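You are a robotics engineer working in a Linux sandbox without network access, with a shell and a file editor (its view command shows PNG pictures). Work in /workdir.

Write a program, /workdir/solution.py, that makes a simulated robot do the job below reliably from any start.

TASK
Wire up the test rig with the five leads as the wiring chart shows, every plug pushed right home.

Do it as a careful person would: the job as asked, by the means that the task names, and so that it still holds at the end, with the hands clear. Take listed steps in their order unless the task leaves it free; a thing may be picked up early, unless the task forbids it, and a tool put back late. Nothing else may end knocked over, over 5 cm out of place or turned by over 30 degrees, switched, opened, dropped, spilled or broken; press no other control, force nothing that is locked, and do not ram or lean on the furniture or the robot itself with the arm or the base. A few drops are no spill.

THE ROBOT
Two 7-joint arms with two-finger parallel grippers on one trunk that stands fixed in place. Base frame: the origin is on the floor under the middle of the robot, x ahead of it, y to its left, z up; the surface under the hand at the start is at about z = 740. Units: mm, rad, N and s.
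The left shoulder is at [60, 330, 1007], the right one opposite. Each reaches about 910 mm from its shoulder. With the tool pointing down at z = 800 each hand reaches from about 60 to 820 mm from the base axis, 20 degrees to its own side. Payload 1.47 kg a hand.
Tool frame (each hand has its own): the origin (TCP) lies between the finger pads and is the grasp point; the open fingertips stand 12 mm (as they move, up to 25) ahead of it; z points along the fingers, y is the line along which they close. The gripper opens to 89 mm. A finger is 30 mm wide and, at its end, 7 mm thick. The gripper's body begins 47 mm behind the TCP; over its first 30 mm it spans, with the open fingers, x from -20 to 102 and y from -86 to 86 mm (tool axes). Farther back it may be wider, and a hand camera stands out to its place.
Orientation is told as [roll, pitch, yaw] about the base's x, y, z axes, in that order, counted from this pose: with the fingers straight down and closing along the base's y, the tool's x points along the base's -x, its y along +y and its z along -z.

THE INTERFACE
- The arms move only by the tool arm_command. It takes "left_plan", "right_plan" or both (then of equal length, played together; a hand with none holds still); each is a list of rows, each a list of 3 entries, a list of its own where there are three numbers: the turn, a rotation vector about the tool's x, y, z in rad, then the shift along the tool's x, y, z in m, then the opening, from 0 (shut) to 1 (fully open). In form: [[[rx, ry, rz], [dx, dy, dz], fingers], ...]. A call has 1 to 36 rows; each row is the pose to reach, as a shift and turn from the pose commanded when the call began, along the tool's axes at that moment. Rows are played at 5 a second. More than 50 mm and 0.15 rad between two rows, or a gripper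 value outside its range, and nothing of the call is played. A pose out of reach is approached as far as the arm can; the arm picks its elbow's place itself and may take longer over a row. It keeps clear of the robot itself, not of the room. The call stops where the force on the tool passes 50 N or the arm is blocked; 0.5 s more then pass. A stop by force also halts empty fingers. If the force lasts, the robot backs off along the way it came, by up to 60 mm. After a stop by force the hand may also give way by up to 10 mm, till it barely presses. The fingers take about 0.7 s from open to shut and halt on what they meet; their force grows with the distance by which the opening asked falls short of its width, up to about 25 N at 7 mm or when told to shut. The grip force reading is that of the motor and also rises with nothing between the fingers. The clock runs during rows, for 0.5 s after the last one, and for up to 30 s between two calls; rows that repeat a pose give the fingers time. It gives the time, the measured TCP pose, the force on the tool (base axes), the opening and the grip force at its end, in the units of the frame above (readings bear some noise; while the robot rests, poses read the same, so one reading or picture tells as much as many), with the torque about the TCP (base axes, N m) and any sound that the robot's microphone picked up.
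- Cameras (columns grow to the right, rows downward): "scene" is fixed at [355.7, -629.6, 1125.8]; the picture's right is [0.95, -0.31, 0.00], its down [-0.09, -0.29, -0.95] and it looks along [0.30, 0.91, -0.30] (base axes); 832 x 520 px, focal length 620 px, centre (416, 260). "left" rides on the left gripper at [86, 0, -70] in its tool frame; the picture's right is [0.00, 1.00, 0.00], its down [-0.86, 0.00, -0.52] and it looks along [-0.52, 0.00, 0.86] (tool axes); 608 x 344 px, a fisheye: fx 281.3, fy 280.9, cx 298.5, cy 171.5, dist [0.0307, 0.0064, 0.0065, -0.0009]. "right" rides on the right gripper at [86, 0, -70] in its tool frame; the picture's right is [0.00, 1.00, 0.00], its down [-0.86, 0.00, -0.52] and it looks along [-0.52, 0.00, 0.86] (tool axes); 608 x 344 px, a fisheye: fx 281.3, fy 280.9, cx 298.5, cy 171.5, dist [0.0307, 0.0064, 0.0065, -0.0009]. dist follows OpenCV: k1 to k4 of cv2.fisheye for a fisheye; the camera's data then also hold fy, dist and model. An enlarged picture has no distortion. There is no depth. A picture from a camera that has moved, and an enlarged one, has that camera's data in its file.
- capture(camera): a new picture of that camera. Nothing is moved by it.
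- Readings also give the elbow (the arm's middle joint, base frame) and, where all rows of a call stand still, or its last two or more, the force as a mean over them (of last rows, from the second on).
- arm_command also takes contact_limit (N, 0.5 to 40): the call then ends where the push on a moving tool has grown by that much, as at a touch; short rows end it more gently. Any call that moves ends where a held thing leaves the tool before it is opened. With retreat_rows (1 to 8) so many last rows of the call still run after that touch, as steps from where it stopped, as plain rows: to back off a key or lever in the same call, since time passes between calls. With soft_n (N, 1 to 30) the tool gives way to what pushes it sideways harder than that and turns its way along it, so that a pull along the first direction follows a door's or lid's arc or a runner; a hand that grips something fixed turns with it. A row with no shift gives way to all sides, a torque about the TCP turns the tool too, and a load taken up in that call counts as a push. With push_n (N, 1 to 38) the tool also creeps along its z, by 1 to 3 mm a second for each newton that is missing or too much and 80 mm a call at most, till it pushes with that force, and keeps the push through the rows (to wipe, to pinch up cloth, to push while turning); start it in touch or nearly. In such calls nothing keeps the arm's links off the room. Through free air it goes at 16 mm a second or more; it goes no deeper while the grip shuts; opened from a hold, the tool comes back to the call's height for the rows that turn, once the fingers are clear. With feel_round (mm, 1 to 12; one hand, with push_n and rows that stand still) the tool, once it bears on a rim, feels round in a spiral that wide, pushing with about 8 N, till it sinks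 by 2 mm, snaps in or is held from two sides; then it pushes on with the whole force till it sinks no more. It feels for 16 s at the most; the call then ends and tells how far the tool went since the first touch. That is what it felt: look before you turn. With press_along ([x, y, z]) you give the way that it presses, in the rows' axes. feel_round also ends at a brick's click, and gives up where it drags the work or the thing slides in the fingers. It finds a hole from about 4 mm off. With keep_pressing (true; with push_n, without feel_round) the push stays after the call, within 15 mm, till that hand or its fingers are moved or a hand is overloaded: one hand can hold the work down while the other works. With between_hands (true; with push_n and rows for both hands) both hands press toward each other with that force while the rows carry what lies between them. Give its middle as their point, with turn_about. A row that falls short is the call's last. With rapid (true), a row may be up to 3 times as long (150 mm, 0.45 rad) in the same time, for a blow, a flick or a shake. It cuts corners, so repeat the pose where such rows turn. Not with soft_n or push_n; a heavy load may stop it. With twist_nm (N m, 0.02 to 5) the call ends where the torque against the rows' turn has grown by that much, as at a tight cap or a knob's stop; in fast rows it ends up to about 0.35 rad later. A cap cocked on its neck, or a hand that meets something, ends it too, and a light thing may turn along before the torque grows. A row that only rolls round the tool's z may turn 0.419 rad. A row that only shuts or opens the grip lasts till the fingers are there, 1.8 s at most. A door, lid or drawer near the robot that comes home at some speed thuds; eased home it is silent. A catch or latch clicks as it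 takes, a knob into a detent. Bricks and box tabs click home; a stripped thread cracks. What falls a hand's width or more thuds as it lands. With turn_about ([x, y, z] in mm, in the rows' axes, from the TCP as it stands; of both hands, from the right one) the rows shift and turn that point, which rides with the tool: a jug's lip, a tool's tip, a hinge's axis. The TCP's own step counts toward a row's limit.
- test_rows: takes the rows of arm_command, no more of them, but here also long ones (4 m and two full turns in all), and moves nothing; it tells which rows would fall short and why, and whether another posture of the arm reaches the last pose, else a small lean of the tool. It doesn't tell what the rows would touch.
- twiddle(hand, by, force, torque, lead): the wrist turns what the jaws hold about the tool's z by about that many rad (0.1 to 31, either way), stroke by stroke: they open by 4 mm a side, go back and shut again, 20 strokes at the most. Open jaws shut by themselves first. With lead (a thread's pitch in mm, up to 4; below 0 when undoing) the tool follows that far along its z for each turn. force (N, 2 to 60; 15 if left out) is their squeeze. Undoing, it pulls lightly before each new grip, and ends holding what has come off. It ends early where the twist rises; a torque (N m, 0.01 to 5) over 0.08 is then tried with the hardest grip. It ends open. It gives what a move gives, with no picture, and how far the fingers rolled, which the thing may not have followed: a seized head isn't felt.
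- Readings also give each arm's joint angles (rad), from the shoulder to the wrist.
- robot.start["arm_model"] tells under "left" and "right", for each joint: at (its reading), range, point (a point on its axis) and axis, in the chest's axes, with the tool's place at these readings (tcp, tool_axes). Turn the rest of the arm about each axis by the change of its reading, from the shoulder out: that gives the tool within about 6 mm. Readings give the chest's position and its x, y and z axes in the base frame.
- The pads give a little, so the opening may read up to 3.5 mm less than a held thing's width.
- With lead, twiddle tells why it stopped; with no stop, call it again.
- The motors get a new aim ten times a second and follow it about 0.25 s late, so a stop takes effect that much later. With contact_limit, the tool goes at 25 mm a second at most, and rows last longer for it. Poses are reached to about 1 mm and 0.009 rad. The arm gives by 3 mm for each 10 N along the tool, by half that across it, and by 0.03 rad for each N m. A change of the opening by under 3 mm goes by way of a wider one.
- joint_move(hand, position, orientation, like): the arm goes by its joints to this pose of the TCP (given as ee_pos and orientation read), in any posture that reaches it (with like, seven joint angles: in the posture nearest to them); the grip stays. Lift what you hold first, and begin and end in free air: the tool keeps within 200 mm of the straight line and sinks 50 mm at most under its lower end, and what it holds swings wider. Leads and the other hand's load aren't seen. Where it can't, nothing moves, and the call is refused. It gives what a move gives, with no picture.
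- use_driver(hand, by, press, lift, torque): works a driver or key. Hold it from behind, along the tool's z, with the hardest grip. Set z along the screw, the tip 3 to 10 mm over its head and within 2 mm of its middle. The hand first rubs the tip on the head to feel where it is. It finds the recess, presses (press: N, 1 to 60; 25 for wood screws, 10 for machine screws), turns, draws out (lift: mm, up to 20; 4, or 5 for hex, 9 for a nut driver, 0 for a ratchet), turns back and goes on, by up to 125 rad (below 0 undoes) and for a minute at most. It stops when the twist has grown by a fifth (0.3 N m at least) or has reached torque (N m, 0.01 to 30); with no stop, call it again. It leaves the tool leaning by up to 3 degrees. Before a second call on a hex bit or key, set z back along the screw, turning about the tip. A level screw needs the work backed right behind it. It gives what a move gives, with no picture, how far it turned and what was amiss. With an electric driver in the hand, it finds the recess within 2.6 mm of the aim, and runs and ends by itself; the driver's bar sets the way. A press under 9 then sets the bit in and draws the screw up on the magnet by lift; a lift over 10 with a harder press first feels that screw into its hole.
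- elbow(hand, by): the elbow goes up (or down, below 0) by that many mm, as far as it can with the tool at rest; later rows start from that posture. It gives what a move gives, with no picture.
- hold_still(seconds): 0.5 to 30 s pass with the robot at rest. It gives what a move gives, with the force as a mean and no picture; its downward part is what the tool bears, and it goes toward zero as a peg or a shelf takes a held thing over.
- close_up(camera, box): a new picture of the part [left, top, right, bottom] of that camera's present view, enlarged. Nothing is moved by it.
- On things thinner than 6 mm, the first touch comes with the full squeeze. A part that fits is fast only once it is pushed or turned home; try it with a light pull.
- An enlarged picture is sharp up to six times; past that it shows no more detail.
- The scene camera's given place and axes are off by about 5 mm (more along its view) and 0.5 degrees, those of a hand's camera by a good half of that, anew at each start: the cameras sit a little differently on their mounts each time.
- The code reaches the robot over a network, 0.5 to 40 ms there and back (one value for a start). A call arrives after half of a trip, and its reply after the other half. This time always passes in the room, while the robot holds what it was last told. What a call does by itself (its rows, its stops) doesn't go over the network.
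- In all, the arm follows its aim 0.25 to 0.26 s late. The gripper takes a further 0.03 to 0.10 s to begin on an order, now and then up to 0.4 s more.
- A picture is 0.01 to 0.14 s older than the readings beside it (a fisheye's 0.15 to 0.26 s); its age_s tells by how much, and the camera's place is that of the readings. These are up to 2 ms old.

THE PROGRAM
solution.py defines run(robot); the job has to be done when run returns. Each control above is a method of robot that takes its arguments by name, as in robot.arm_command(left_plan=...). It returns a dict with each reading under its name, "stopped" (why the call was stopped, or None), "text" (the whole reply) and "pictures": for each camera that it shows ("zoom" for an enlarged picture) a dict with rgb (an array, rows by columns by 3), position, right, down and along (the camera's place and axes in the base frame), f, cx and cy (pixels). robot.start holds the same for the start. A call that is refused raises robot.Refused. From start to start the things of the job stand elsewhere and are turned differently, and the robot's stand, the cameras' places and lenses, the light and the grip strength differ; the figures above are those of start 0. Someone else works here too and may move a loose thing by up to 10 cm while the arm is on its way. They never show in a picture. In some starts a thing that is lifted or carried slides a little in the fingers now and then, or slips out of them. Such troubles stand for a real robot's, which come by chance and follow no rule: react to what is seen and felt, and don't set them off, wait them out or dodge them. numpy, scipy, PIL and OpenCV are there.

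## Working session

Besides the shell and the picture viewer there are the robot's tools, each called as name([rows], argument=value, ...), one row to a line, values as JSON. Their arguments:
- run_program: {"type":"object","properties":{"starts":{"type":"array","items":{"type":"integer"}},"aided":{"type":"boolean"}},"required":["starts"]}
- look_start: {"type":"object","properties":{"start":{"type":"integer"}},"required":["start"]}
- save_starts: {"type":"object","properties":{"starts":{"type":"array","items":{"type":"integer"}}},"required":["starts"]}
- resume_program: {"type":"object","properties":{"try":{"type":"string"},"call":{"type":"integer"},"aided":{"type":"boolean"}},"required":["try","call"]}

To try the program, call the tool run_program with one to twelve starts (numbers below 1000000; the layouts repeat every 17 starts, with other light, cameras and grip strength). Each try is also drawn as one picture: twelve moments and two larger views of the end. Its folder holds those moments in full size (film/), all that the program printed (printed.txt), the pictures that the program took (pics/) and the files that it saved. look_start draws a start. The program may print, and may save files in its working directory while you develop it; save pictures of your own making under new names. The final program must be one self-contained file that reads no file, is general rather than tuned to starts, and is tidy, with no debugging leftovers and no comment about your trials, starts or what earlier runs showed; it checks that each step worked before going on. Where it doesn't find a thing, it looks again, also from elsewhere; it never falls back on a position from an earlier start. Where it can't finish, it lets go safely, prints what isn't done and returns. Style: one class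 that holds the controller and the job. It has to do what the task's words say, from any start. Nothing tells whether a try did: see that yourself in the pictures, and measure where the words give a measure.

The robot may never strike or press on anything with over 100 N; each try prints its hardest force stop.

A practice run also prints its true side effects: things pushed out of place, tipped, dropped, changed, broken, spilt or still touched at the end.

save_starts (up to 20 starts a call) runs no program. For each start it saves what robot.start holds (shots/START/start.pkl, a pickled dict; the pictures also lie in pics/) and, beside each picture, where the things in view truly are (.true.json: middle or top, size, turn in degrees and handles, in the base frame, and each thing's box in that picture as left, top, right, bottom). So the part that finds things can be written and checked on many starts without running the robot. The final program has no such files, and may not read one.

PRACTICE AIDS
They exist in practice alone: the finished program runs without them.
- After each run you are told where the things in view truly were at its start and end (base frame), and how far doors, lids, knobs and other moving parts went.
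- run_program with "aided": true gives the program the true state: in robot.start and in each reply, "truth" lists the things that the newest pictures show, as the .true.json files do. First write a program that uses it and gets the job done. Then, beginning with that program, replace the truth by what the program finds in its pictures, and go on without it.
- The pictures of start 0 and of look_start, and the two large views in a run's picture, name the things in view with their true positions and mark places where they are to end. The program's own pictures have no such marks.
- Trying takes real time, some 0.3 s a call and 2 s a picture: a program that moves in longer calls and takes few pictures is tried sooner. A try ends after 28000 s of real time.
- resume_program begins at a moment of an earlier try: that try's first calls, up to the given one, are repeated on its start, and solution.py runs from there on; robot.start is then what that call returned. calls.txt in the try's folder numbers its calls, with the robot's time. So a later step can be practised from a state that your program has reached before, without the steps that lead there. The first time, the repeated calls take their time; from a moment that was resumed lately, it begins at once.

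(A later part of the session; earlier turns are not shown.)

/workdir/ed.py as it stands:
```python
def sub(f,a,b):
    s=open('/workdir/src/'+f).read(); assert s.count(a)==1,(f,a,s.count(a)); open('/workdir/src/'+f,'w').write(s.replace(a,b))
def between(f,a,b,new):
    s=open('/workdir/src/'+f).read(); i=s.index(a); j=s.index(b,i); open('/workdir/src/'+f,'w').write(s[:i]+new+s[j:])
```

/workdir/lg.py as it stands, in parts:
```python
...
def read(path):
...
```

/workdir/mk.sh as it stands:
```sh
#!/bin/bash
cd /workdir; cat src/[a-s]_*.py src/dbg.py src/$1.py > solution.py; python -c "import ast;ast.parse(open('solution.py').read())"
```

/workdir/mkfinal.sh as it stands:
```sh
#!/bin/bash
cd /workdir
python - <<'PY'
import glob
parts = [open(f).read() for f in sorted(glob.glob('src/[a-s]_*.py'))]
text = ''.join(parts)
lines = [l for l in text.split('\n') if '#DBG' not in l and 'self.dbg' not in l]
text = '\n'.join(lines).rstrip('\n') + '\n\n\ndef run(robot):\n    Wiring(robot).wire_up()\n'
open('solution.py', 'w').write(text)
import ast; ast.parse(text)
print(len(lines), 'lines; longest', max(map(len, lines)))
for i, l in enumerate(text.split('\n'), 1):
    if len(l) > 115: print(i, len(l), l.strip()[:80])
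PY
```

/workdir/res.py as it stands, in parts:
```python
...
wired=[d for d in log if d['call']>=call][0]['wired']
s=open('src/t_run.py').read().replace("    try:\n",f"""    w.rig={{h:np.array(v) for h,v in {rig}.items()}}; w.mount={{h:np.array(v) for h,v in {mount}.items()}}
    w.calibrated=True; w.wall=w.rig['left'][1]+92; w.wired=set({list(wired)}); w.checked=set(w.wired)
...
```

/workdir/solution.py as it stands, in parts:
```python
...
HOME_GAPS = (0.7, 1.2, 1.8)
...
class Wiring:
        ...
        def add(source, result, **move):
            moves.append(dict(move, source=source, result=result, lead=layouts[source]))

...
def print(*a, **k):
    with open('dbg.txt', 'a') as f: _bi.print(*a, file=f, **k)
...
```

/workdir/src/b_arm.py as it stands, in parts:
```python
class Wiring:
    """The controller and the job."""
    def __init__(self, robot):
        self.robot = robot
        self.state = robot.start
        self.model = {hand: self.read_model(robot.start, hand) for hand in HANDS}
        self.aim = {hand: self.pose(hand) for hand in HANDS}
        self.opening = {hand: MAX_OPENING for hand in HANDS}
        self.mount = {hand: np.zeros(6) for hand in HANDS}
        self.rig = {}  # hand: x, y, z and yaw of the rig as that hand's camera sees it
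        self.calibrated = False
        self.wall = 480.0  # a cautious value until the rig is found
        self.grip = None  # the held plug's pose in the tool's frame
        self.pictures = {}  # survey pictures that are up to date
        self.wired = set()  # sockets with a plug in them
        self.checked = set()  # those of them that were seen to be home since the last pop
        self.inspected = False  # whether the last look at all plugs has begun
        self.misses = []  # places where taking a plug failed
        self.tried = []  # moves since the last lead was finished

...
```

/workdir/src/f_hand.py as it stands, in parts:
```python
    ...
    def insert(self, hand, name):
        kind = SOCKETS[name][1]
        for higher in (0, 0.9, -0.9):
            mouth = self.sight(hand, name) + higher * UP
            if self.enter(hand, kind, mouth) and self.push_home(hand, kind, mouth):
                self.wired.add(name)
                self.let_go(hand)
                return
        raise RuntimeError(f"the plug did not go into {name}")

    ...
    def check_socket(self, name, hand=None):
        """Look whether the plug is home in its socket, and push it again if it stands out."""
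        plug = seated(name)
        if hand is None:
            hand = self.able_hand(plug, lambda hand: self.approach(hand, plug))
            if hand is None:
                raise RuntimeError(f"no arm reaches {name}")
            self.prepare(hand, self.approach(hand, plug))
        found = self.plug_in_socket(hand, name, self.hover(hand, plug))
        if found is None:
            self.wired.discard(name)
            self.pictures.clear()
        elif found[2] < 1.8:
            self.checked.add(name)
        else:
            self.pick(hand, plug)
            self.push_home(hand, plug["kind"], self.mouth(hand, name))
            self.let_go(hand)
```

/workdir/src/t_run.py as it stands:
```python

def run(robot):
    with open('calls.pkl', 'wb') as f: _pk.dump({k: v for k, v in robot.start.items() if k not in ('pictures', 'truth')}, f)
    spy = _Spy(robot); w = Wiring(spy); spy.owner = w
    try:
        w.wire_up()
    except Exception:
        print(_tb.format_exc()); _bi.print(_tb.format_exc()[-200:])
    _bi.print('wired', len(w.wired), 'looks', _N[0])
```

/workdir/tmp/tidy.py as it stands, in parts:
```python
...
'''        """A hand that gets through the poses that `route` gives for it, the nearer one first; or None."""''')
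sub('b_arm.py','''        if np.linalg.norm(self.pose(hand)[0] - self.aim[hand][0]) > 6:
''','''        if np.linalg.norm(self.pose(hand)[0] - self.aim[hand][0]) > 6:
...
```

run_program(starts=[481516,1015,1014,1009,1008,1002], aided=true)

```text
start 481516: the program crashed; ended at 0 s after 0 calls; force stops 0; side effects: none; picture: runs/033_start481516/film.png
truly, at the start (base frame, mm): red power lead middle [570.0, 465.0, 743.0]; yellow power plug middle [662.0, 451.0, 746.0], turned -119.0 degrees; yellow power plug middle [632.0, 395.0, 746.0], turned -119.0 degrees; red power lead middle [495.0, 67.0, 743.0]; yellow power plug middle [587.0, 50.0, 746.0], turned -121.0 degrees; yellow power plug middle [554.0, -5.0, 746.0], turned -121.0 degrees; black motor lead middle [495.0, 288.0, 743.0]; orange motor plug middle [586.0, 302.0, 746.0], turned -102.0 degrees; orange motor plug middle [573.0, 239.0, 746.0], turned -102.0 degrees; blue signal lead middle [560.0, 202.0, 743.0]; white signal plug middle [654.0, 218.0, 746.0], turned -108.0 degrees; white signal plug middle [635.0, 157.0, 746.0], turned -108.0 degrees; blue signal lead middle [491.0, -85.0, 743.0]; white signal plug middle [581.0, -106.0, 746.0], turned -124.0 degrees; white signal plug middle [545.0, -159.0, 746.0], turned -124.0 degrees; flight controller middle [518.0, -310.0, 744.0], turned 0.0 degrees
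truly, at the end (base frame, mm): red power lead middle [570.0, 465.0, 743.0]; yellow power plug middle [662.0, 451.0, 746.0], turned -119.0 degrees; yellow power plug middle [632.0, 395.0, 746.0], turned -119.0 degrees; red power lead middle [495.0, 67.0, 743.0]; yellow power plug middle [587.0, 50.0, 746.0], turned -121.0 degrees; yellow power plug middle [554.0, -5.0, 746.0], turned -121.0 degrees; black motor lead middle [495.0, 288.0, 743.0]; orange motor plug middle [586.0, 302.0, 746.0], turned -102.0 degrees; orange motor plug middle [573.0, 239.0, 746.0], turned -102.0 degrees; blue signal lead middle [560.0, 202.0, 743.0]; white signal plug middle [654.0, 218.0, 746.0], turned -108.0 degrees; white signal plug middle [635.0, 157.0, 746.0], turned -108.0 degrees; blue signal lead middle [491.0, -85.0, 743.0]; white signal plug middle [581.0, -106.0, 746.0], turned -124.0 degrees; white signal plug middle [545.0, -159.0, 746.0], turned -124.0 degrees; flight controller middle [518.0, -310.0, 744.0], turned 0.0 degrees
Traceback (most recent call last):
KeyError: 'run'

start 1015: the program crashed; ended at 0 s after 0 calls; force stops 0; side effects: none; picture: runs/033_start1015/film.png
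truly, at the start (base frame, mm): red power lead middle [367.0, 442.0, 743.0]; yellow power plug middle [459.0, 423.0, 746.0], turned -122.0 degrees; yellow power plug middle [425.0, 368.0, 746.0], turned -122.0 degrees; red power lead middle [387.0, 81.0, 743.0]; yellow power plug middle [481.0, 83.0, 746.0], turned -108.0 degrees; yellow power plug middle [460.0, 23.0, 746.0], turned -108.0 degrees; black motor lead middle [397.0, 318.0, 743.0]; orange motor plug middle [483.0, 358.0, 746.0], turned -93.0 degrees; orange motor plug middle [480.0, 295.0, 746.0], turned -93.0 degrees; blue signal lead middle [504.0, 92.0, 743.0]; white signal plug middle [567.0, 87.0, 746.0], turned -89.0 degrees; white signal plug middle [568.0, 23.0, 746.0], turned -89.0 degrees; blue signal lead middle [421.0, -10.0, 743.0]; white signal plug middle [509.0, -34.0, 746.0], turned -126.0 degrees; white signal plug middle [472.0, -86.0, 746.0], turned -125.0 degrees; propeller duct middle [530.0, -253.0, 753.0], turned -90.0 degrees
truly, at the end (base frame, mm): red power lead middle [367.0, 442.0, 743.0]; yellow power plug middle [459.0, 423.0, 746.0], turned -122.0 degrees; yellow power plug middle [425.0, 368.0, 746.0], turned -122.0 degrees; red power lead middle [387.0, 81.0, 743.0]; yellow power plug middle [481.0, 83.0, 746.0], turned -108.0 degrees; yellow power plug middle [460.0, 23.0, 746.0], turned -108.0 degrees; black motor lead middle [397.0, 318.0, 743.0]; orange motor plug middle [483.0, 358.0, 746.0], turned -93.0 degrees; orange motor plug middle [480.0, 295.0, 746.0], turned -93.0 degrees; blue signal lead middle [504.0, 92.0, 743.0]; white signal plug middle [567.0, 87.0, 746.0], turned -89.0 degrees; white signal plug middle [568.0, 23.0, 746.0], turned -89.0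 degrees; blue signal lead middle [421.0, -10.0, 743.0]; white signal plug middle [509.0, -34.0, 746.0], turned -126.0 degrees; white signal plug middle [472.0, -86.0, 746.0], turned -125.0 degrees; propeller duct middle [530.0, -253.0, 753.0], turned -90.0 degrees
Traceback (most recent call last):
KeyError: 'run'

start 1014: the program crashed; ended at 0 s after 0 calls; force stops 0; side effects: none; picture: runs/033_start1014/film.png
truly, at the start (base frame, mm): red power lead middle [505.0, 478.0, 743.0]; yellow power plug middle [599.0, 473.0, 746.0], turned -113.0 degrees; yellow power plug middle [574.0, 414.0, 746.0], turned -113.0 degrees; red power lead middle [500.0, 2.0, 743.0]; yellow power plug middle [563.0, 71.0, 746.0], turned -62.0 degrees; yellow power plug middle [592.0, 15.0, 746.0], turned -62.0 degrees; black motor lead middle [462.0, 241.0, 743.0]; orange motor plug middle [554.0, 242.0, 746.0], turned -110.0 degrees; orange motor plug middle [532.0, 182.0, 746.0], turned -110.0 degrees; blue signal lead middle [548.0, 160.0, 743.0]; white signal plug middle [633.0, 169.0, 746.0], turned -95.0 degrees; white signal plug middle [628.0, 105.0, 746.0], turned -94.0 degrees; blue signal lead middle [525.0, -80.0, 743.0]; white signal plug middle [617.0, -81.0, 746.0], turned -111.0 degrees; white signal plug middle [594.0, -141.0, 746.0], turned -111.0 degrees; flight controller middle [518.0, -260.0, 744.0], turned 0.0 degrees
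truly, at the end (base frame, mm): red power lead middle [505.0, 478.0, 743.0]; yellow power plug middle [599.0, 473.0, 746.0], turned -113.0 degrees; yellow power plug middle [574.0, 414.0, 746.0], turned -113.0 degrees; red power lead middle [500.0, 2.0, 743.0]; yellow power plug middle [563.0, 71.0, 746.0], turned -62.0 degrees; yellow power plug middle [592.0, 15.0, 746.0], turned -62.0 degrees; black motor lead middle [462.0, 241.0, 743.0]; orange motor plug middle [554.0, 242.0, 746.0], turned -110.0 degrees; orange motor plug middle [532.0, 182.0, 746.0], turned -110.0 degrees; blue signal lead middle [548.0, 160.0, 743.0]; white signal plug middle [633.0, 169.0, 746.0], turned -95.0 degrees; white signal plug middle [628.0, 105.0, 746.0], turned -94.0 degrees; blue signal lead middle [525.0, -80.0, 743.0]; white signal plug middle [617.0, -81.0, 746.0], turned -111.0 degrees; white signal plug middle [594.0, -141.0, 746.0], turned -111.0 degrees; flight controller middle [518.0, -260.0, 744.0], turned 0.0 degrees
Traceback (most recent call last):
KeyError: 'run'

start 1009: the program crashed; ended at 0 s after 0 calls; force stops 0; side effects: none; picture: runs/033_start1009/film.png
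truly, at the start (base frame, mm): red power lead middle [368.0, 340.0, 744.0]; yellow power plug middle [435.0, 406.0, 746.0], turned -65.0 degrees; yellow power plug middle [459.0, 353.0, 747.0], turned -60.0 degrees; red power lead middle [351.0, -4.0, 743.0]; yellow power plug middle [431.0, 45.0, 746.0], turned -78.0 degrees; yellow power plug middle [444.0, -18.0, 746.0], turned -78.0 degrees; black motor lead middle [359.0, 285.0, 745.0]; orange motor plug middle [456.0, 289.0, 746.0], turned -104.0 degrees; orange motor plug middle [424.0, 226.0, 746.0], turned -109.0 degrees; blue signal lead middle [425.0, 241.0, 743.0]; white signal plug middle [509.0, 277.0, 746.0], turned -88.0 degrees; white signal plug middle [512.0, 213.0, 746.0], turned -88.0 degrees; blue signal lead middle [388.0, -113.0, 743.0]; white signal plug middle [466.0, -65.0, 746.0], turned -79.0 degrees; white signal plug middle [478.0, -128.0, 746.0], turned -79.0 degrees; wiring chart middle [816.0, 212.0, 873.0], turned -90.0 degrees
truly, at the end (base frame, mm): red power lead middle [368.0, 340.0, 744.0]; yellow power plug middle [435.0, 406.0, 746.0], turned -65.0 degrees; yellow power plug middle [459.0, 353.0, 747.0], turned -60.0 degrees; red power lead middle [351.0, -4.0, 743.0]; yellow power plug middle [431.0, 45.0, 746.0], turned -78.0 degrees; yellow power plug middle [444.0, -18.0, 746.0], turned -78.0 degrees; black motor lead middle [359.0, 285.0, 745.0]; orange motor plug middle [456.0, 289.0, 746.0], turned -104.0 degrees; orange motor plug middle [424.0, 226.0, 746.0], turned -109.0 degrees; blue signal lead middle [425.0, 241.0, 743.0]; white signal plug middle [509.0, 277.0, 746.0], turned -88.0 degrees; white signal plug middle [512.0, 213.0, 746.0], turned -88.0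 degrees; blue signal lead middle [388.0, -113.0, 743.0]; white signal plug middle [466.0, -65.0, 746.0], turned -79.0 degrees; white signal plug middle [478.0, -128.0, 746.0], turned -79.0 degrees; wiring chart middle [816.0, 212.0, 873.0], turned -90.0 degrees
Traceback (most recent call last):
KeyError: 'run'

start 1008: the program crashed; ended at 0 s after 0 calls; force stops 0; side effects: none; picture: runs/033_start1008/film.png
truly, at the start (base frame, mm): red power lead middle [371.0, 327.0, 744.0]; yellow power plug middle [456.0, 367.0, 746.0], turned -85.0 degrees; yellow power plug middle [461.0, 302.0, 747.0], turned -85.0 degrees; red power lead middle [470.0, 83.0, 748.0]; yellow power plug middle [562.0, 105.0, 746.0], turned -104.0 degrees; yellow power plug middle [547.0, 43.0, 747.0], turned -103.0 degrees; black motor lead middle [454.0, 310.0, 743.0]; orange motor plug middle [541.0, 339.0, 746.0], turned -92.0 degrees; orange motor plug middle [539.0, 275.0, 746.0], turned -92.0 degrees; blue signal lead middle [394.0, 165.0, 743.0]; white signal plug middle [476.0, 206.0, 746.0], turned -84.0 degrees; white signal plug middle [483.0, 142.0, 746.0], turned -84.0 degrees; blue signal lead middle [383.0, 65.0, 743.0]; white signal plug middle [474.0, 56.0, 746.0], turned -116.0 degrees; white signal plug middle [446.0, -2.0, 746.0], turned -116.0 degrees; propeller duct middle [530.0, -253.0, 753.0], turned -90.0 degrees
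truly, at the end (base frame, mm): red power lead middle [371.0, 327.0, 744.0]; yellow power plug middle [456.0, 367.0, 746.0], turned -85.0 degrees; yellow power plug middle [461.0, 302.0, 747.0], turned -85.0 degrees; red power lead middle [470.0, 83.0, 748.0]; yellow power plug middle [562.0, 105.0, 746.0], turned -104.0 degrees; yellow power plug middle [547.0, 43.0, 747.0], turned -103.0 degrees; black motor lead middle [454.0, 310.0, 743.0]; orange motor plug middle [541.0, 339.0, 746.0], turned -92.0 degrees; orange motor plug middle [539.0, 275.0, 746.0], turned -92.0 degrees; blue signal lead middle [394.0, 165.0, 743.0]; white signal plug middle [476.0, 206.0, 746.0], turned -84.0 degrees; white signal plug middle [483.0, 142.0, 746.0], turned -84.0 degrees; blue signal lead middle [383.0, 65.0, 743.0]; white signal plug middle [474.0, 56.0, 746.0], turned -116.0 degrees; white signal plug middle [446.0, -2.0, 746.0], turned -116.0 degrees; propeller duct middle [530.0, -253.0, 753.0], turned -90.0 degrees
Traceback (most recent call last):
KeyError: 'run'

start 1002: the program crashed; ended at 0 s after 0 calls; force stops 0; side effects: none; picture: runs/033_start1002/film.png
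truly, at the start (base frame, mm): red power lead middle [445.0, 391.0, 743.0]; yellow power plug middle [539.0, 399.0, 746.0], turned -105.0 degrees; yellow power plug middle [522.0, 337.0, 746.0], turned -105.0 degrees; red power lead middle [399.0, 69.0, 743.0]; yellow power plug middle [476.0, 123.0, 747.0], turned -75.0 degrees; yellow power plug middle [492.0, 60.0, 747.0], turned -74.0 degrees; black motor lead middle [437.0, 240.0, 743.0]; orange motor plug middle [520.0, 280.0, 746.0], turned -84.0 degrees; orange motor plug middle [526.0, 217.0, 746.0], turned -84.0 degrees; blue signal lead middle [462.0, 133.0, 743.0]; white signal plug middle [541.0, 172.0, 746.0], turned -92.0 degrees; white signal plug middle [539.0, 108.0, 746.0], turned -92.0 degrees; blue signal lead middle [441.0, 10.0, 744.0]; white signal plug middle [532.0, 2.0, 746.0], turned -116.0 degrees; white signal plug middle [505.0, -56.0, 746.0], turned -115.0 degrees; flight controller middle [468.0, -310.0, 744.0], turned 0.0 degrees
truly, at the end (base frame, mm): red power lead middle [445.0, 391.0, 743.0]; yellow power plug middle [539.0, 399.0, 746.0], turned -105.0 degrees; yellow power plug middle [522.0, 337.0, 746.0], turned -105.0 degrees; red power lead middle [399.0, 69.0, 743.0]; yellow power plug middle [476.0, 123.0, 747.0], turned -75.0 degrees; yellow power plug middle [492.0, 60.0, 747.0], turned -74.0 degrees; black motor lead middle [437.0, 240.0, 743.0]; orange motor plug middle [520.0, 280.0, 746.0], turned -84.0 degrees; orange motor plug middle [526.0, 217.0, 746.0], turned -84.0 degrees; blue signal lead middle [462.0, 133.0, 743.0]; white signal plug middle [541.0, 172.0, 746.0], turned -92.0 degrees; white signal plug middle [539.0, 108.0, 746.0], turned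 -92.0 degrees; blue signal lead middle [441.0, 10.0, 744.0]; white signal plug middle [532.0, 2.0, 746.0], turned -116.0 degrees; white signal plug middle [505.0, -56.0, 746.0], turned -115.0 degrees; flight controller middle [468.0, -310.0, 744.0], turned 0.0 degrees
Traceback (most recent call last):
KeyError: 'run'
```

```bash
cd /workdir; python - <<'EOF'
from ed import *
sub('b_arm.py','''        self.inspected = False  # whether''','''        self.pushes = {}  # socket: how often its plug has been pushed again
        self.inspected = False  # whether''')
sub('f_hand.py','''                self.wired.add(name)
''','''                self.wired.add(name)
                self.pushes[name] = 0
''')
sub('f_hand.py','''        elif found[2] < 1.8:
            self.checked.add(name)
        else:
''','''        elif found[2] < max(HOME_GAPS[:self.pushes[name] + 1]):
            self.checked.add(name)
        else:
            self.pushes[name] += 1
''')
s=open('src/t_run.py').read()
open('src/t_stress.py','w').write('''
_pis = Wiring.plug_in_socket
_forced = set()
def _pis2(self, hand, name, view):
    found = _pis(self, hand, name, view)
    if found is not None and self.inspected and name not in _forced:
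        _forced.add(name); print('   FORCED', name, round(found[2], 2))
        return found[0], found[1], 3.0
    return found
Wiring.plug_in_socket = _pis2
'''+s)
EOF
./mk.sh t_stress; grep -n "pushes\|HOME_GAPS\|^def run" solution.py; cd tmp && python -c "import runpy; print(runpy.run_path('../solution.py')['run'])"
```

```text
64:HOME_GAPS = (0.7, 1.2, 1.8)
199:        self.pushes = {}  # socket: how often its plug has been pushed again
1111:                self.pushes[name] = 0
1150:        elif found[2] < max(HOME_GAPS[:self.pushes[name] + 1]):
1153:            self.pushes[name] += 1
1604:def run(robot):
<function run at 0x7f44d7ae1a80>
```

run_program(starts=[481516,1015,1014,1009,1008,1002], aided=true)

```text
start 481516: the program ran to its end; ended at 1080 s after 596 calls; force stops 0; side effects: none; picture: runs/034_start481516/film.png
truly, at the start (base frame, mm): red power lead middle [570.0, 465.0, 743.0]; yellow power plug middle [662.0, 451.0, 746.0], turned -119.0 degrees; yellow power plug middle [632.0, 395.0, 746.0], turned -119.0 degrees; red power lead middle [495.0, 67.0, 743.0]; yellow power plug middle [587.0, 50.0, 746.0], turned -121.0 degrees; yellow power plug middle [554.0, -5.0, 746.0], turned -121.0 degrees; black motor lead middle [495.0, 288.0, 743.0]; orange motor plug middle [586.0, 302.0, 746.0], turned -102.0 degrees; orange motor plug middle [573.0, 239.0, 746.0], turned -102.0 degrees; blue signal lead middle [560.0, 202.0, 743.0]; white signal plug middle [654.0, 218.0, 746.0], turned -108.0 degrees; white signal plug middle [635.0, 157.0, 746.0], turned -108.0 degrees; blue signal lead middle [491.0, -85.0, 743.0]; white signal plug middle [581.0, -106.0, 746.0], turned -124.0 degrees; white signal plug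 middle [545.0, -159.0, 746.0], turned -124.0 degrees; flight controller middle [518.0, -310.0, 744.0], turned 0.0 degrees
truly, at the end (base frame, mm): red power lead middle [608.0, 359.0, 764.0]; yellow power plug middle [694.0, 411.0, 774.0], turned -90.0 degrees; yellow power plug middle [694.0, 307.0, 774.0], turned -90.0 degrees; red power lead middle [607.0, 234.0, 760.0]; yellow power plug middle [693.0, 265.0, 774.0], turned -90.0 degrees; yellow power plug middle [694.0, 203.0, 774.0], turned -90.0 degrees; black motor lead middle [608.0, 109.0, 765.0]; orange motor plug middle [691.0, 161.0, 774.0], turned -90.0 degrees; orange motor plug middle [692.0, 57.0, 774.0], turned -90.0 degrees; blue signal lead middle [611.0, 49.0, 763.0]; white signal plug middle [692.0, 119.0, 774.0], turned -90.0 degrees; white signal plug middle [692.0, -5.0, 774.0], turned -90.0 degrees; blue signal lead middle [606.0, -120.0, 764.0]; white signal plug middle [692.0, -89.0, 774.0], turned -90.0 degrees; white signal plug middle [692.0, -151.0, 774.0], turned -90.0 degrees; drone camera middle [515.0, -460.0, 751.0], turned 180.0 degrees
wired 10 looks 108

start 1015: the program ran to its end; ended at 943 s after 552 calls; force stops 0; side effects: none; picture: runs/034_start1015/film.png
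truly, at the start (base frame, mm): red power lead middle [367.0, 442.0, 743.0]; yellow power plug middle [459.0, 423.0, 746.0], turned -122.0 degrees; yellow power plug middle [425.0, 368.0, 746.0], turned -122.0 degrees; red power lead middle [387.0, 81.0, 743.0]; yellow power plug middle [481.0, 83.0, 746.0], turned -108.0 degrees; yellow power plug middle [460.0, 23.0, 746.0], turned -108.0 degrees; black motor lead middle [397.0, 318.0, 743.0]; orange motor plug middle [483.0, 358.0, 746.0], turned -93.0 degrees; orange motor plug middle [480.0, 295.0, 746.0], turned -93.0 degrees; blue signal lead middle [504.0, 92.0, 743.0]; white signal plug middle [567.0, 87.0, 746.0], turned -89.0 degrees; white signal plug middle [568.0, 23.0, 746.0], turned -89.0 degrees; blue signal lead middle [421.0, -10.0, 743.0]; white signal plug middle [509.0, -34.0, 746.0], turned -126.0 degrees; white signal plug middle [472.0, -86.0, 746.0], turned -125.0 degrees; propeller duct middle [530.0, -253.0, 753.0], turned -90.0 degrees
truly, at the end (base frame, mm): red power lead middle [509.0, 409.0, 762.0]; yellow power plug middle [594.0, 461.0, 774.0], turned -90.0 degrees; yellow power plug middle [594.0, 357.0, 774.0], turned -90.0 degrees; red power lead middle [507.0, 284.0, 760.0]; yellow power plug middle [594.0, 315.0, 774.0], turned -90.0 degrees; yellow power plug middle [594.0, 253.0, 774.0], turned -90.0 degrees; black motor lead middle [510.0, 149.0, 764.0]; orange motor plug middle [591.0, 211.0, 774.0], turned -90.0 degrees; orange motor plug middle [591.0, 107.0, 774.0], turned -90.0 degrees; blue signal lead middle [522.0, 127.0, 759.0]; white signal plug middle [592.0, 169.0, 774.0], turned -90.0 degrees; white signal plug middle [592.0, 45.0, 774.0], turned -90.0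 degrees; blue signal lead middle [506.0, -70.0, 764.0]; white signal plug middle [592.0, -39.0, 774.0], turned -90.0 degrees; white signal plug middle [592.0, -101.0, 774.0], turned -90.0 degrees; drone camera middle [415.0, -410.0, 751.0], turned 180.0 degrees
wired 10 looks 102

start 1014: the program ran to its end; ended at 1268 s after 679 calls; force stops 0; side effects: none; picture: runs/034_start1014/film.png
truly, at the start (base frame, mm): red power lead middle [505.0, 478.0, 743.0]; yellow power plug middle [599.0, 473.0, 746.0], turned -113.0 degrees; yellow power plug middle [574.0, 414.0, 746.0], turned -113.0 degrees; red power lead middle [500.0, 2.0, 743.0]; yellow power plug middle [563.0, 71.0, 746.0], turned -62.0 degrees; yellow power plug middle [592.0, 15.0, 746.0], turned -62.0 degrees; black motor lead middle [462.0, 241.0, 743.0]; orange motor plug middle [554.0, 242.0, 746.0], turned -110.0 degrees; orange motor plug middle [532.0, 182.0, 746.0], turned -110.0 degrees; blue signal lead middle [548.0, 160.0, 743.0]; white signal plug middle [633.0, 169.0, 746.0], turned -95.0 degrees; white signal plug middle [628.0, 105.0, 746.0], turned -94.0 degrees; blue signal lead middle [525.0, -80.0, 743.0]; white signal plug middle [617.0, -81.0, 746.0], turned -111.0 degrees; white signal plug middle [594.0, -141.0, 746.0], turned -111.0 degrees; flight controller middle [518.0, -260.0, 744.0], turned 0.0 degrees
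truly, at the end (base frame, mm): red power lead middle [608.0, 409.0, 764.0]; yellow power plug middle [694.0, 461.0, 774.0], turned -90.0 degrees; yellow power plug middle [694.0, 357.0, 774.0], turned -90.0 degrees; red power lead middle [607.0, 284.0, 761.0]; yellow power plug middle [694.0, 315.0, 774.0], turned -90.0 degrees; yellow power plug middle [694.0, 253.0, 774.0], turned -90.0 degrees; black motor lead middle [608.0, 159.0, 765.0]; orange motor plug middle [692.0, 211.0, 774.0], turned -90.0 degrees; orange motor plug middle [692.0, 107.0, 774.0], turned -90.0 degrees; blue signal lead middle [611.0, 116.0, 764.0]; white signal plug middle [692.0, 169.0, 774.0], turned -90.0 degrees; white signal plug middle [692.0, 45.0, 774.0], turned -90.0 degrees; blue signal lead middle [606.0, -70.0, 764.0]; white signal plug middle [692.0, -39.0, 774.0], turned -90.0 degrees; white signal plug middle [692.0, -101.0, 774.0], turned -90.0 degrees; drone camera middle [515.0, -410.0, 751.0], turned 180.0 degrees
wired 10 looks 120

start 1009: the program ran to its end; ended at 1011 s after 571 calls; force stops 0; side effects: none; picture: runs/034_start1009/film.png
truly, at the start (base frame, mm): red power lead middle [368.0, 340.0, 744.0]; yellow power plug middle [435.0, 406.0, 746.0], turned -65.0 degrees; yellow power plug middle [459.0, 353.0, 747.0], turned -60.0 degrees; red power lead middle [351.0, -4.0, 743.0]; yellow power plug middle [431.0, 45.0, 746.0], turned -78.0 degrees; yellow power plug middle [444.0, -18.0, 746.0], turned -78.0 degrees; black motor lead middle [359.0, 285.0, 745.0]; orange motor plug middle [456.0, 289.0, 746.0], turned -104.0 degrees; orange motor plug middle [424.0, 226.0, 746.0], turned -109.0 degrees; blue signal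 lead middle [425.0, 241.0, 743.0]; white signal plug middle [509.0, 277.0, 746.0], turned -88.0 degrees; white signal plug middle [512.0, 213.0, 746.0], turned -88.0 degrees; blue signal lead middle [388.0, -113.0, 743.0]; white signal plug middle [466.0, -65.0, 746.0], turned -79.0 degrees; white signal plug middle [478.0, -128.0, 746.0], turned -79.0 degrees; wiring chart middle [816.0, 212.0, 873.0], turned -90.0 degrees
truly, at the end (base frame, mm): red power lead middle [458.0, 359.0, 764.0]; yellow power plug middle [544.0, 411.0, 774.0], turned -90.0 degrees; yellow power plug middle [544.0, 307.0, 774.0], turned -90.0 degrees; red power lead middle [457.0, 234.0, 761.0]; yellow power plug middle [544.0, 265.0, 774.0], turned -90.0 degrees; yellow power plug middle [544.0, 203.0, 774.0], turned -90.0 degrees; black motor lead middle [459.0, 109.0, 763.0]; orange motor plug middle [542.0, 161.0, 774.0], turned -90.0 degrees; orange motor plug middle [542.0, 57.0, 774.0], turned -90.0 degrees; blue signal lead middle [457.0, -120.0, 763.0]; white signal plug middle [542.0, -89.0, 774.0], turned -90.0 degrees; white signal plug middle [542.0, -151.0, 774.0], turned -90.0 degrees; blue signal lead middle [460.0, 57.0, 765.0]; white signal plug middle [542.0, 119.0, 774.0], turned -90.0 degrees; white signal plug middle [542.0, -5.0, 774.0], turned -90.0 degrees; drone camera middle [365.0, -460.0, 751.0], turned 180.0 degrees
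wired 10 looks 101

start 1008: the program ran to its end; ended at 875 s after 516 calls; force stops 0; side effects: none; picture: runs/034_start1008/film.png
truly, at the start (base frame, mm): red power lead middle [371.0, 327.0, 744.0]; yellow power plug middle [456.0, 367.0, 746.0], turned -85.0 degrees; yellow power plug middle [461.0, 302.0, 747.0], turned -85.0 degrees; red power lead middle [470.0, 83.0, 748.0]; yellow power plug middle [562.0, 105.0, 746.0], turned -104.0 degrees; yellow power plug middle [547.0, 43.0, 747.0], turned -103.0 degrees; black motor lead middle [454.0, 310.0, 743.0]; orange motor plug middle [541.0, 339.0, 746.0], turned -92.0 degrees; orange motor plug middle [539.0, 275.0, 746.0], turned -92.0 degrees; blue signal lead middle [394.0, 165.0, 743.0]; white signal plug middle [476.0, 206.0, 746.0], turned -84.0 degrees; white signal plug middle [483.0, 142.0, 746.0], turned -84.0 degrees; blue signal lead middle [383.0, 65.0, 743.0]; white signal plug middle [474.0, 56.0, 746.0], turned -116.0 degrees; white signal plug middle [446.0, -2.0, 746.0], turned -116.0 degrees; propeller duct middle [530.0, -253.0, 753.0], turned -90.0 degrees
truly, at the end (base frame, mm): red power lead middle [508.0, 409.0, 764.0]; yellow power plug middle [593.0, 461.0, 774.0], turned -90.0 degrees; yellow power plug middle [594.0, 357.0, 774.0], turned -90.0 degrees; red power lead middle [509.0, 273.0, 772.0]; yellow power plug middle [593.0, 315.0, 774.0], turned -90.0 degrees; yellow power plug middle [593.0, 253.0, 774.0], turned -90.0 degrees; black motor lead middle [508.0, 159.0, 763.0]; orange motor plug middle [592.0, 211.0, 774.0], turned -90.0 degrees; orange motor plug middle [592.0, 107.0, 774.0], turned -90.0 degrees; blue signal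 lead middle [506.0, -70.0, 764.0]; white signal plug middle [592.0, -39.0, 774.0], turned -90.0 degrees; white signal plug middle [592.0, -101.0, 774.0], turned -90.0 degrees; blue signal lead middle [510.0, 107.0, 766.0]; white signal plug middle [592.0, 169.0, 774.0], turned -90.0 degrees; white signal plug middle [592.0, 45.0, 774.0], turned -90.0 degrees; drone camera middle [415.0, -410.0, 751.0], turned -180.0 degrees
wired 10 looks 96

start 1002: the program ran to its end; ended at 919 s after 526 calls; force stops 0; side effects: none; picture: runs/034_start1002/film.png
truly, at the start (base frame, mm): red power lead middle [445.0, 391.0, 743.0]; yellow power plug middle [539.0, 399.0, 746.0], turned -105.0 degrees; yellow power plug middle [522.0, 337.0, 746.0], turned -105.0 degrees; red power lead middle [399.0, 69.0, 743.0]; yellow power plug middle [476.0, 123.0, 747.0], turned -75.0 degrees; yellow power plug middle [492.0, 60.0, 747.0], turned -74.0 degrees; black motor lead middle [437.0, 240.0, 743.0]; orange motor plug middle [520.0, 280.0, 746.0], turned -84.0 degrees; orange motor plug middle [526.0, 217.0, 746.0], turned -84.0 degrees; blue signal lead middle [462.0, 133.0, 743.0]; white signal plug middle [541.0, 172.0, 746.0], turned -92.0 degrees; white signal plug middle [539.0, 108.0, 746.0], turned -92.0 degrees; blue signal lead middle [441.0, 10.0, 744.0]; white signal plug middle [532.0, 2.0, 746.0], turned -116.0 degrees; white signal plug middle [505.0, -56.0, 746.0], turned -115.0 degrees; flight controller middle [468.0, -310.0, 744.0], turned 0.0 degrees
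truly, at the end (base frame, mm): red power lead middle [556.0, 234.0, 764.0]; yellow power plug middle [644.0, 265.0, 774.0], turned -90.0 degrees; yellow power plug middle [644.0, 203.0, 774.0], turned -90.0 degrees; red power lead middle [558.0, 361.0, 765.0]; yellow power plug middle [644.0, 411.0, 774.0], turned -90.0 degrees; yellow power plug middle [644.0, 307.0, 774.0], turned -90.0 degrees; black motor lead middle [558.0, 109.0, 766.0]; orange motor plug middle [642.0, 161.0, 774.0], turned -90.0 degrees; orange motor plug middle [642.0, 57.0, 774.0], turned -90.0 degrees; blue signal lead middle [566.0, 48.0, 765.0]; white signal plug middle [642.0, 119.0, 774.0], turned -90.0 degrees; white signal plug middle [642.0, -5.0, 774.0], turned -90.0 degrees; blue signal lead middle [556.0, -119.0, 768.0]; white signal plug middle [641.0, -89.0, 774.0], turned -90.0 degrees; white signal plug middle [642.0, -151.0, 774.0], turned -90.0 degrees; drone camera middle [465.0, -460.0, 751.0], turned -180.0 degrees
wired 10 looks 101
```

```bash
cd /workdir; for d in runs/034_*; do echo "== $d"; grep "Trouble\|leant\|thud\|pop\|Not done\|All five" $d/dbg.txt | cut -c1-110; python - $d <<'EOF'
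import sys,re
L=open(sys.argv[1]+'/dbg.txt').read().split('\n')
seq={}
for l in L:
    m=re.match(r'\s+socket (.*) \[\s*([-\d.]+)',l)
    if m: seq.setdefault(m.group(1),[]).append('%.1f'%-float(m.group(2)))
    m=re.match(r'\s+FORCED (.*) [-\d.]+$',l)
    if m: seq[m.group(1)].append('|')
print('; '.join(k+': '+' '.join(v) for k,v in seq.items()))
EOF
done
```

```text
== runs/034_start1002
All five leads are wired and seen to be home.
RADIO OUT: -0.0 -0.3 | -0.3 -0.2; AUX 2: -0.1 -0.7 | -0.7 -0.6; DATA: 0.0 -0.2 | -0.3 -0.9; SPEED: -0.0 0.1 | 0.2 -1.0; MOTOR IN: 0.2 0.7 | -0.1 0.1; MOTOR: 0.1 0.1 | 0.1 0.0; POWER: -0.1 0.1 | 0.1 0.2; FUSE OUT: 0.1 0.4 | 0.4 0.2; 12 V: 0.2 0.2 | 0.2 -0.0; FUSE IN: 0.2 0.2 | 0.2 0.3
== runs/034_start1008
All five leads are wired and seen to be home.
FUSE IN: 0.4 0.2 | 0.2 0.1; 12 V: 0.5 0.6 | 0.5 0.4; AUX 2: -0.1 -0.1 | -0.1 -0.1; RADIO OUT: -0.1 -0.3 | -0.3 -0.3; FUSE OUT: 0.7 0.4 | 0.4 0.7; POWER: 0.3 0.5 | 0.5 0.2; MOTOR: 0.1 0.3 | 0.4 0.3; MOTOR IN: -0.1 -0.0 | -0.0 0.3; DATA: -0.0 0.3 | 0.3 0.3; SPEED: -0.2 0.3 | -0.1 0.1
== runs/034_start1009
All five leads are wired and seen to be home.
MOTOR IN: 0.3 0.2 | 0.2 0.3; MOTOR: 0.1 0.2 | 0.1 0.1; FUSE IN: -0.1 0.0 | 0.0 -0.1; 12 V: -0.2 -0.3 | -0.3 -0.3; DATA: 0.2 0.3 | 0.3 0.3; SPEED: -0.0 0.5 | 0.5 0.5; RADIO OUT: 1.0 1.0 0.2 0.1 | 0.0 -0.0; AUX 2: -0.0 0.2 | 0.1 0.1; FUSE OUT: 0.0 0.2 | 0.2 0.0; POWER: 0.1 0.2 | 0.2 0.2
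== runs/034_start1014
      > 883.1 417 arm_command ['heard: pop']
All five leads are wired and seen to be home.
AUX 2: 0.2 0.4 0.3 | 0.1 0.0; RADIO OUT: 0.3 0.2 0.2 | 0.2 0.2; FUSE IN: 0.2 0.3 0.2 | 0.2 0.3; 12 V: 0.3 0.2 0.3 | 0.2 0.5; DATA: 0.3 0.4 0.1 | 0.0 -0.3; SPEED: 0.2 0.1 -0.1 | -0.2 -0.1; MOTOR IN: 0.2 0.1 0.4 | 0.4 -0.2; MOTOR: 0.1 0.3 0.2 | 0.2 0.4; FUSE OUT: 0.3 0.2 0.1 0.1 | 0.1 0.5; POWER: 0.4 -0.2 | 0.3 0.3
== runs/034_start1015
      > 320.3 160 arm_command ['heard: pop']
All five leads are wired and seen to be home.
AUX 2: 0.1 0.3 0.1 | 0.2 0.1; RADIO OUT: 0.3 0.1 0.2 | 0.1 0.2; SPEED: 0.1 0.5 0.3 -0.1 | -0.0 0.1; DATA: 0.0 -0.1 | -0.1 0.2; MOTOR IN: 0.0 -0.1 | -0.0 0.3; MOTOR: 0.3 0.0 | 0.0 0.3; FUSE OUT: -0.1 0.1 | 0.1 0.1; POWER: -0.7 -0.1 | -0.1 0.5; FUSE IN: -0.0 -0.0 | 0.0 0.2; 12 V: -0.2 -0.0 | 0.0 0.0
== runs/034_start481516
All five leads are wired and seen to be home.
DATA: -0.1 0.2 | 0.1 0.2; SPEED: 0.1 0.4 | 0.3 -1.0; FUSE IN: 0.2 0.2 | 0.2 0.5; 12 V: 0.4 0.5 | 0.5 0.1; MOTOR IN: 0.2 0.1 | 0.1 -0.0; MOTOR: 0.4 0.5 | 0.5 0.4; FUSE OUT: 0.1 0.2 | 0.3 0.3; POWER: 0.2 0.1 | 0.1 0.4; RADIO OUT: 0.1 0.2 | 0.2 -0.2; AUX 2: -0.1 0.2 | 0.2 0.2
```

```bash
cd /workdir; ./mkfinal.sh; grep -c "DBG\|dbg\|open(\|truth\|pickle\|_forced" solution.py; diff old/final_v7.py solution.py; cp solution.py old/final_v8.py; rm -rf old/src_v8; cp -r src old/src_v8; cd tmp && python -c "import runpy; print(runpy.run_path('../solution.py')['run'])"
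```

```text
1549 lines; longest 112
0
61a62,64
> # How far a plug may seem to stand out of its socket, by how often it has been pushed again:
> # one that goes no deeper is home, and the rest is the camera's error.
> HOME_GAPS = (0.7, 1.2, 1.8)
195a199
>         self.pushes = {}  # socket: how often its plug has been pushed again
1098a1103
>                 self.pushes[name] = 0
1137c1142
<         elif found[2] < 1.8:
---
>         elif found[2] < max(HOME_GAPS[:self.pushes[name] + 1]):
1139a1145
>             self.pushes[name] += 1
<function run at 0x7f912e5019e0>
```

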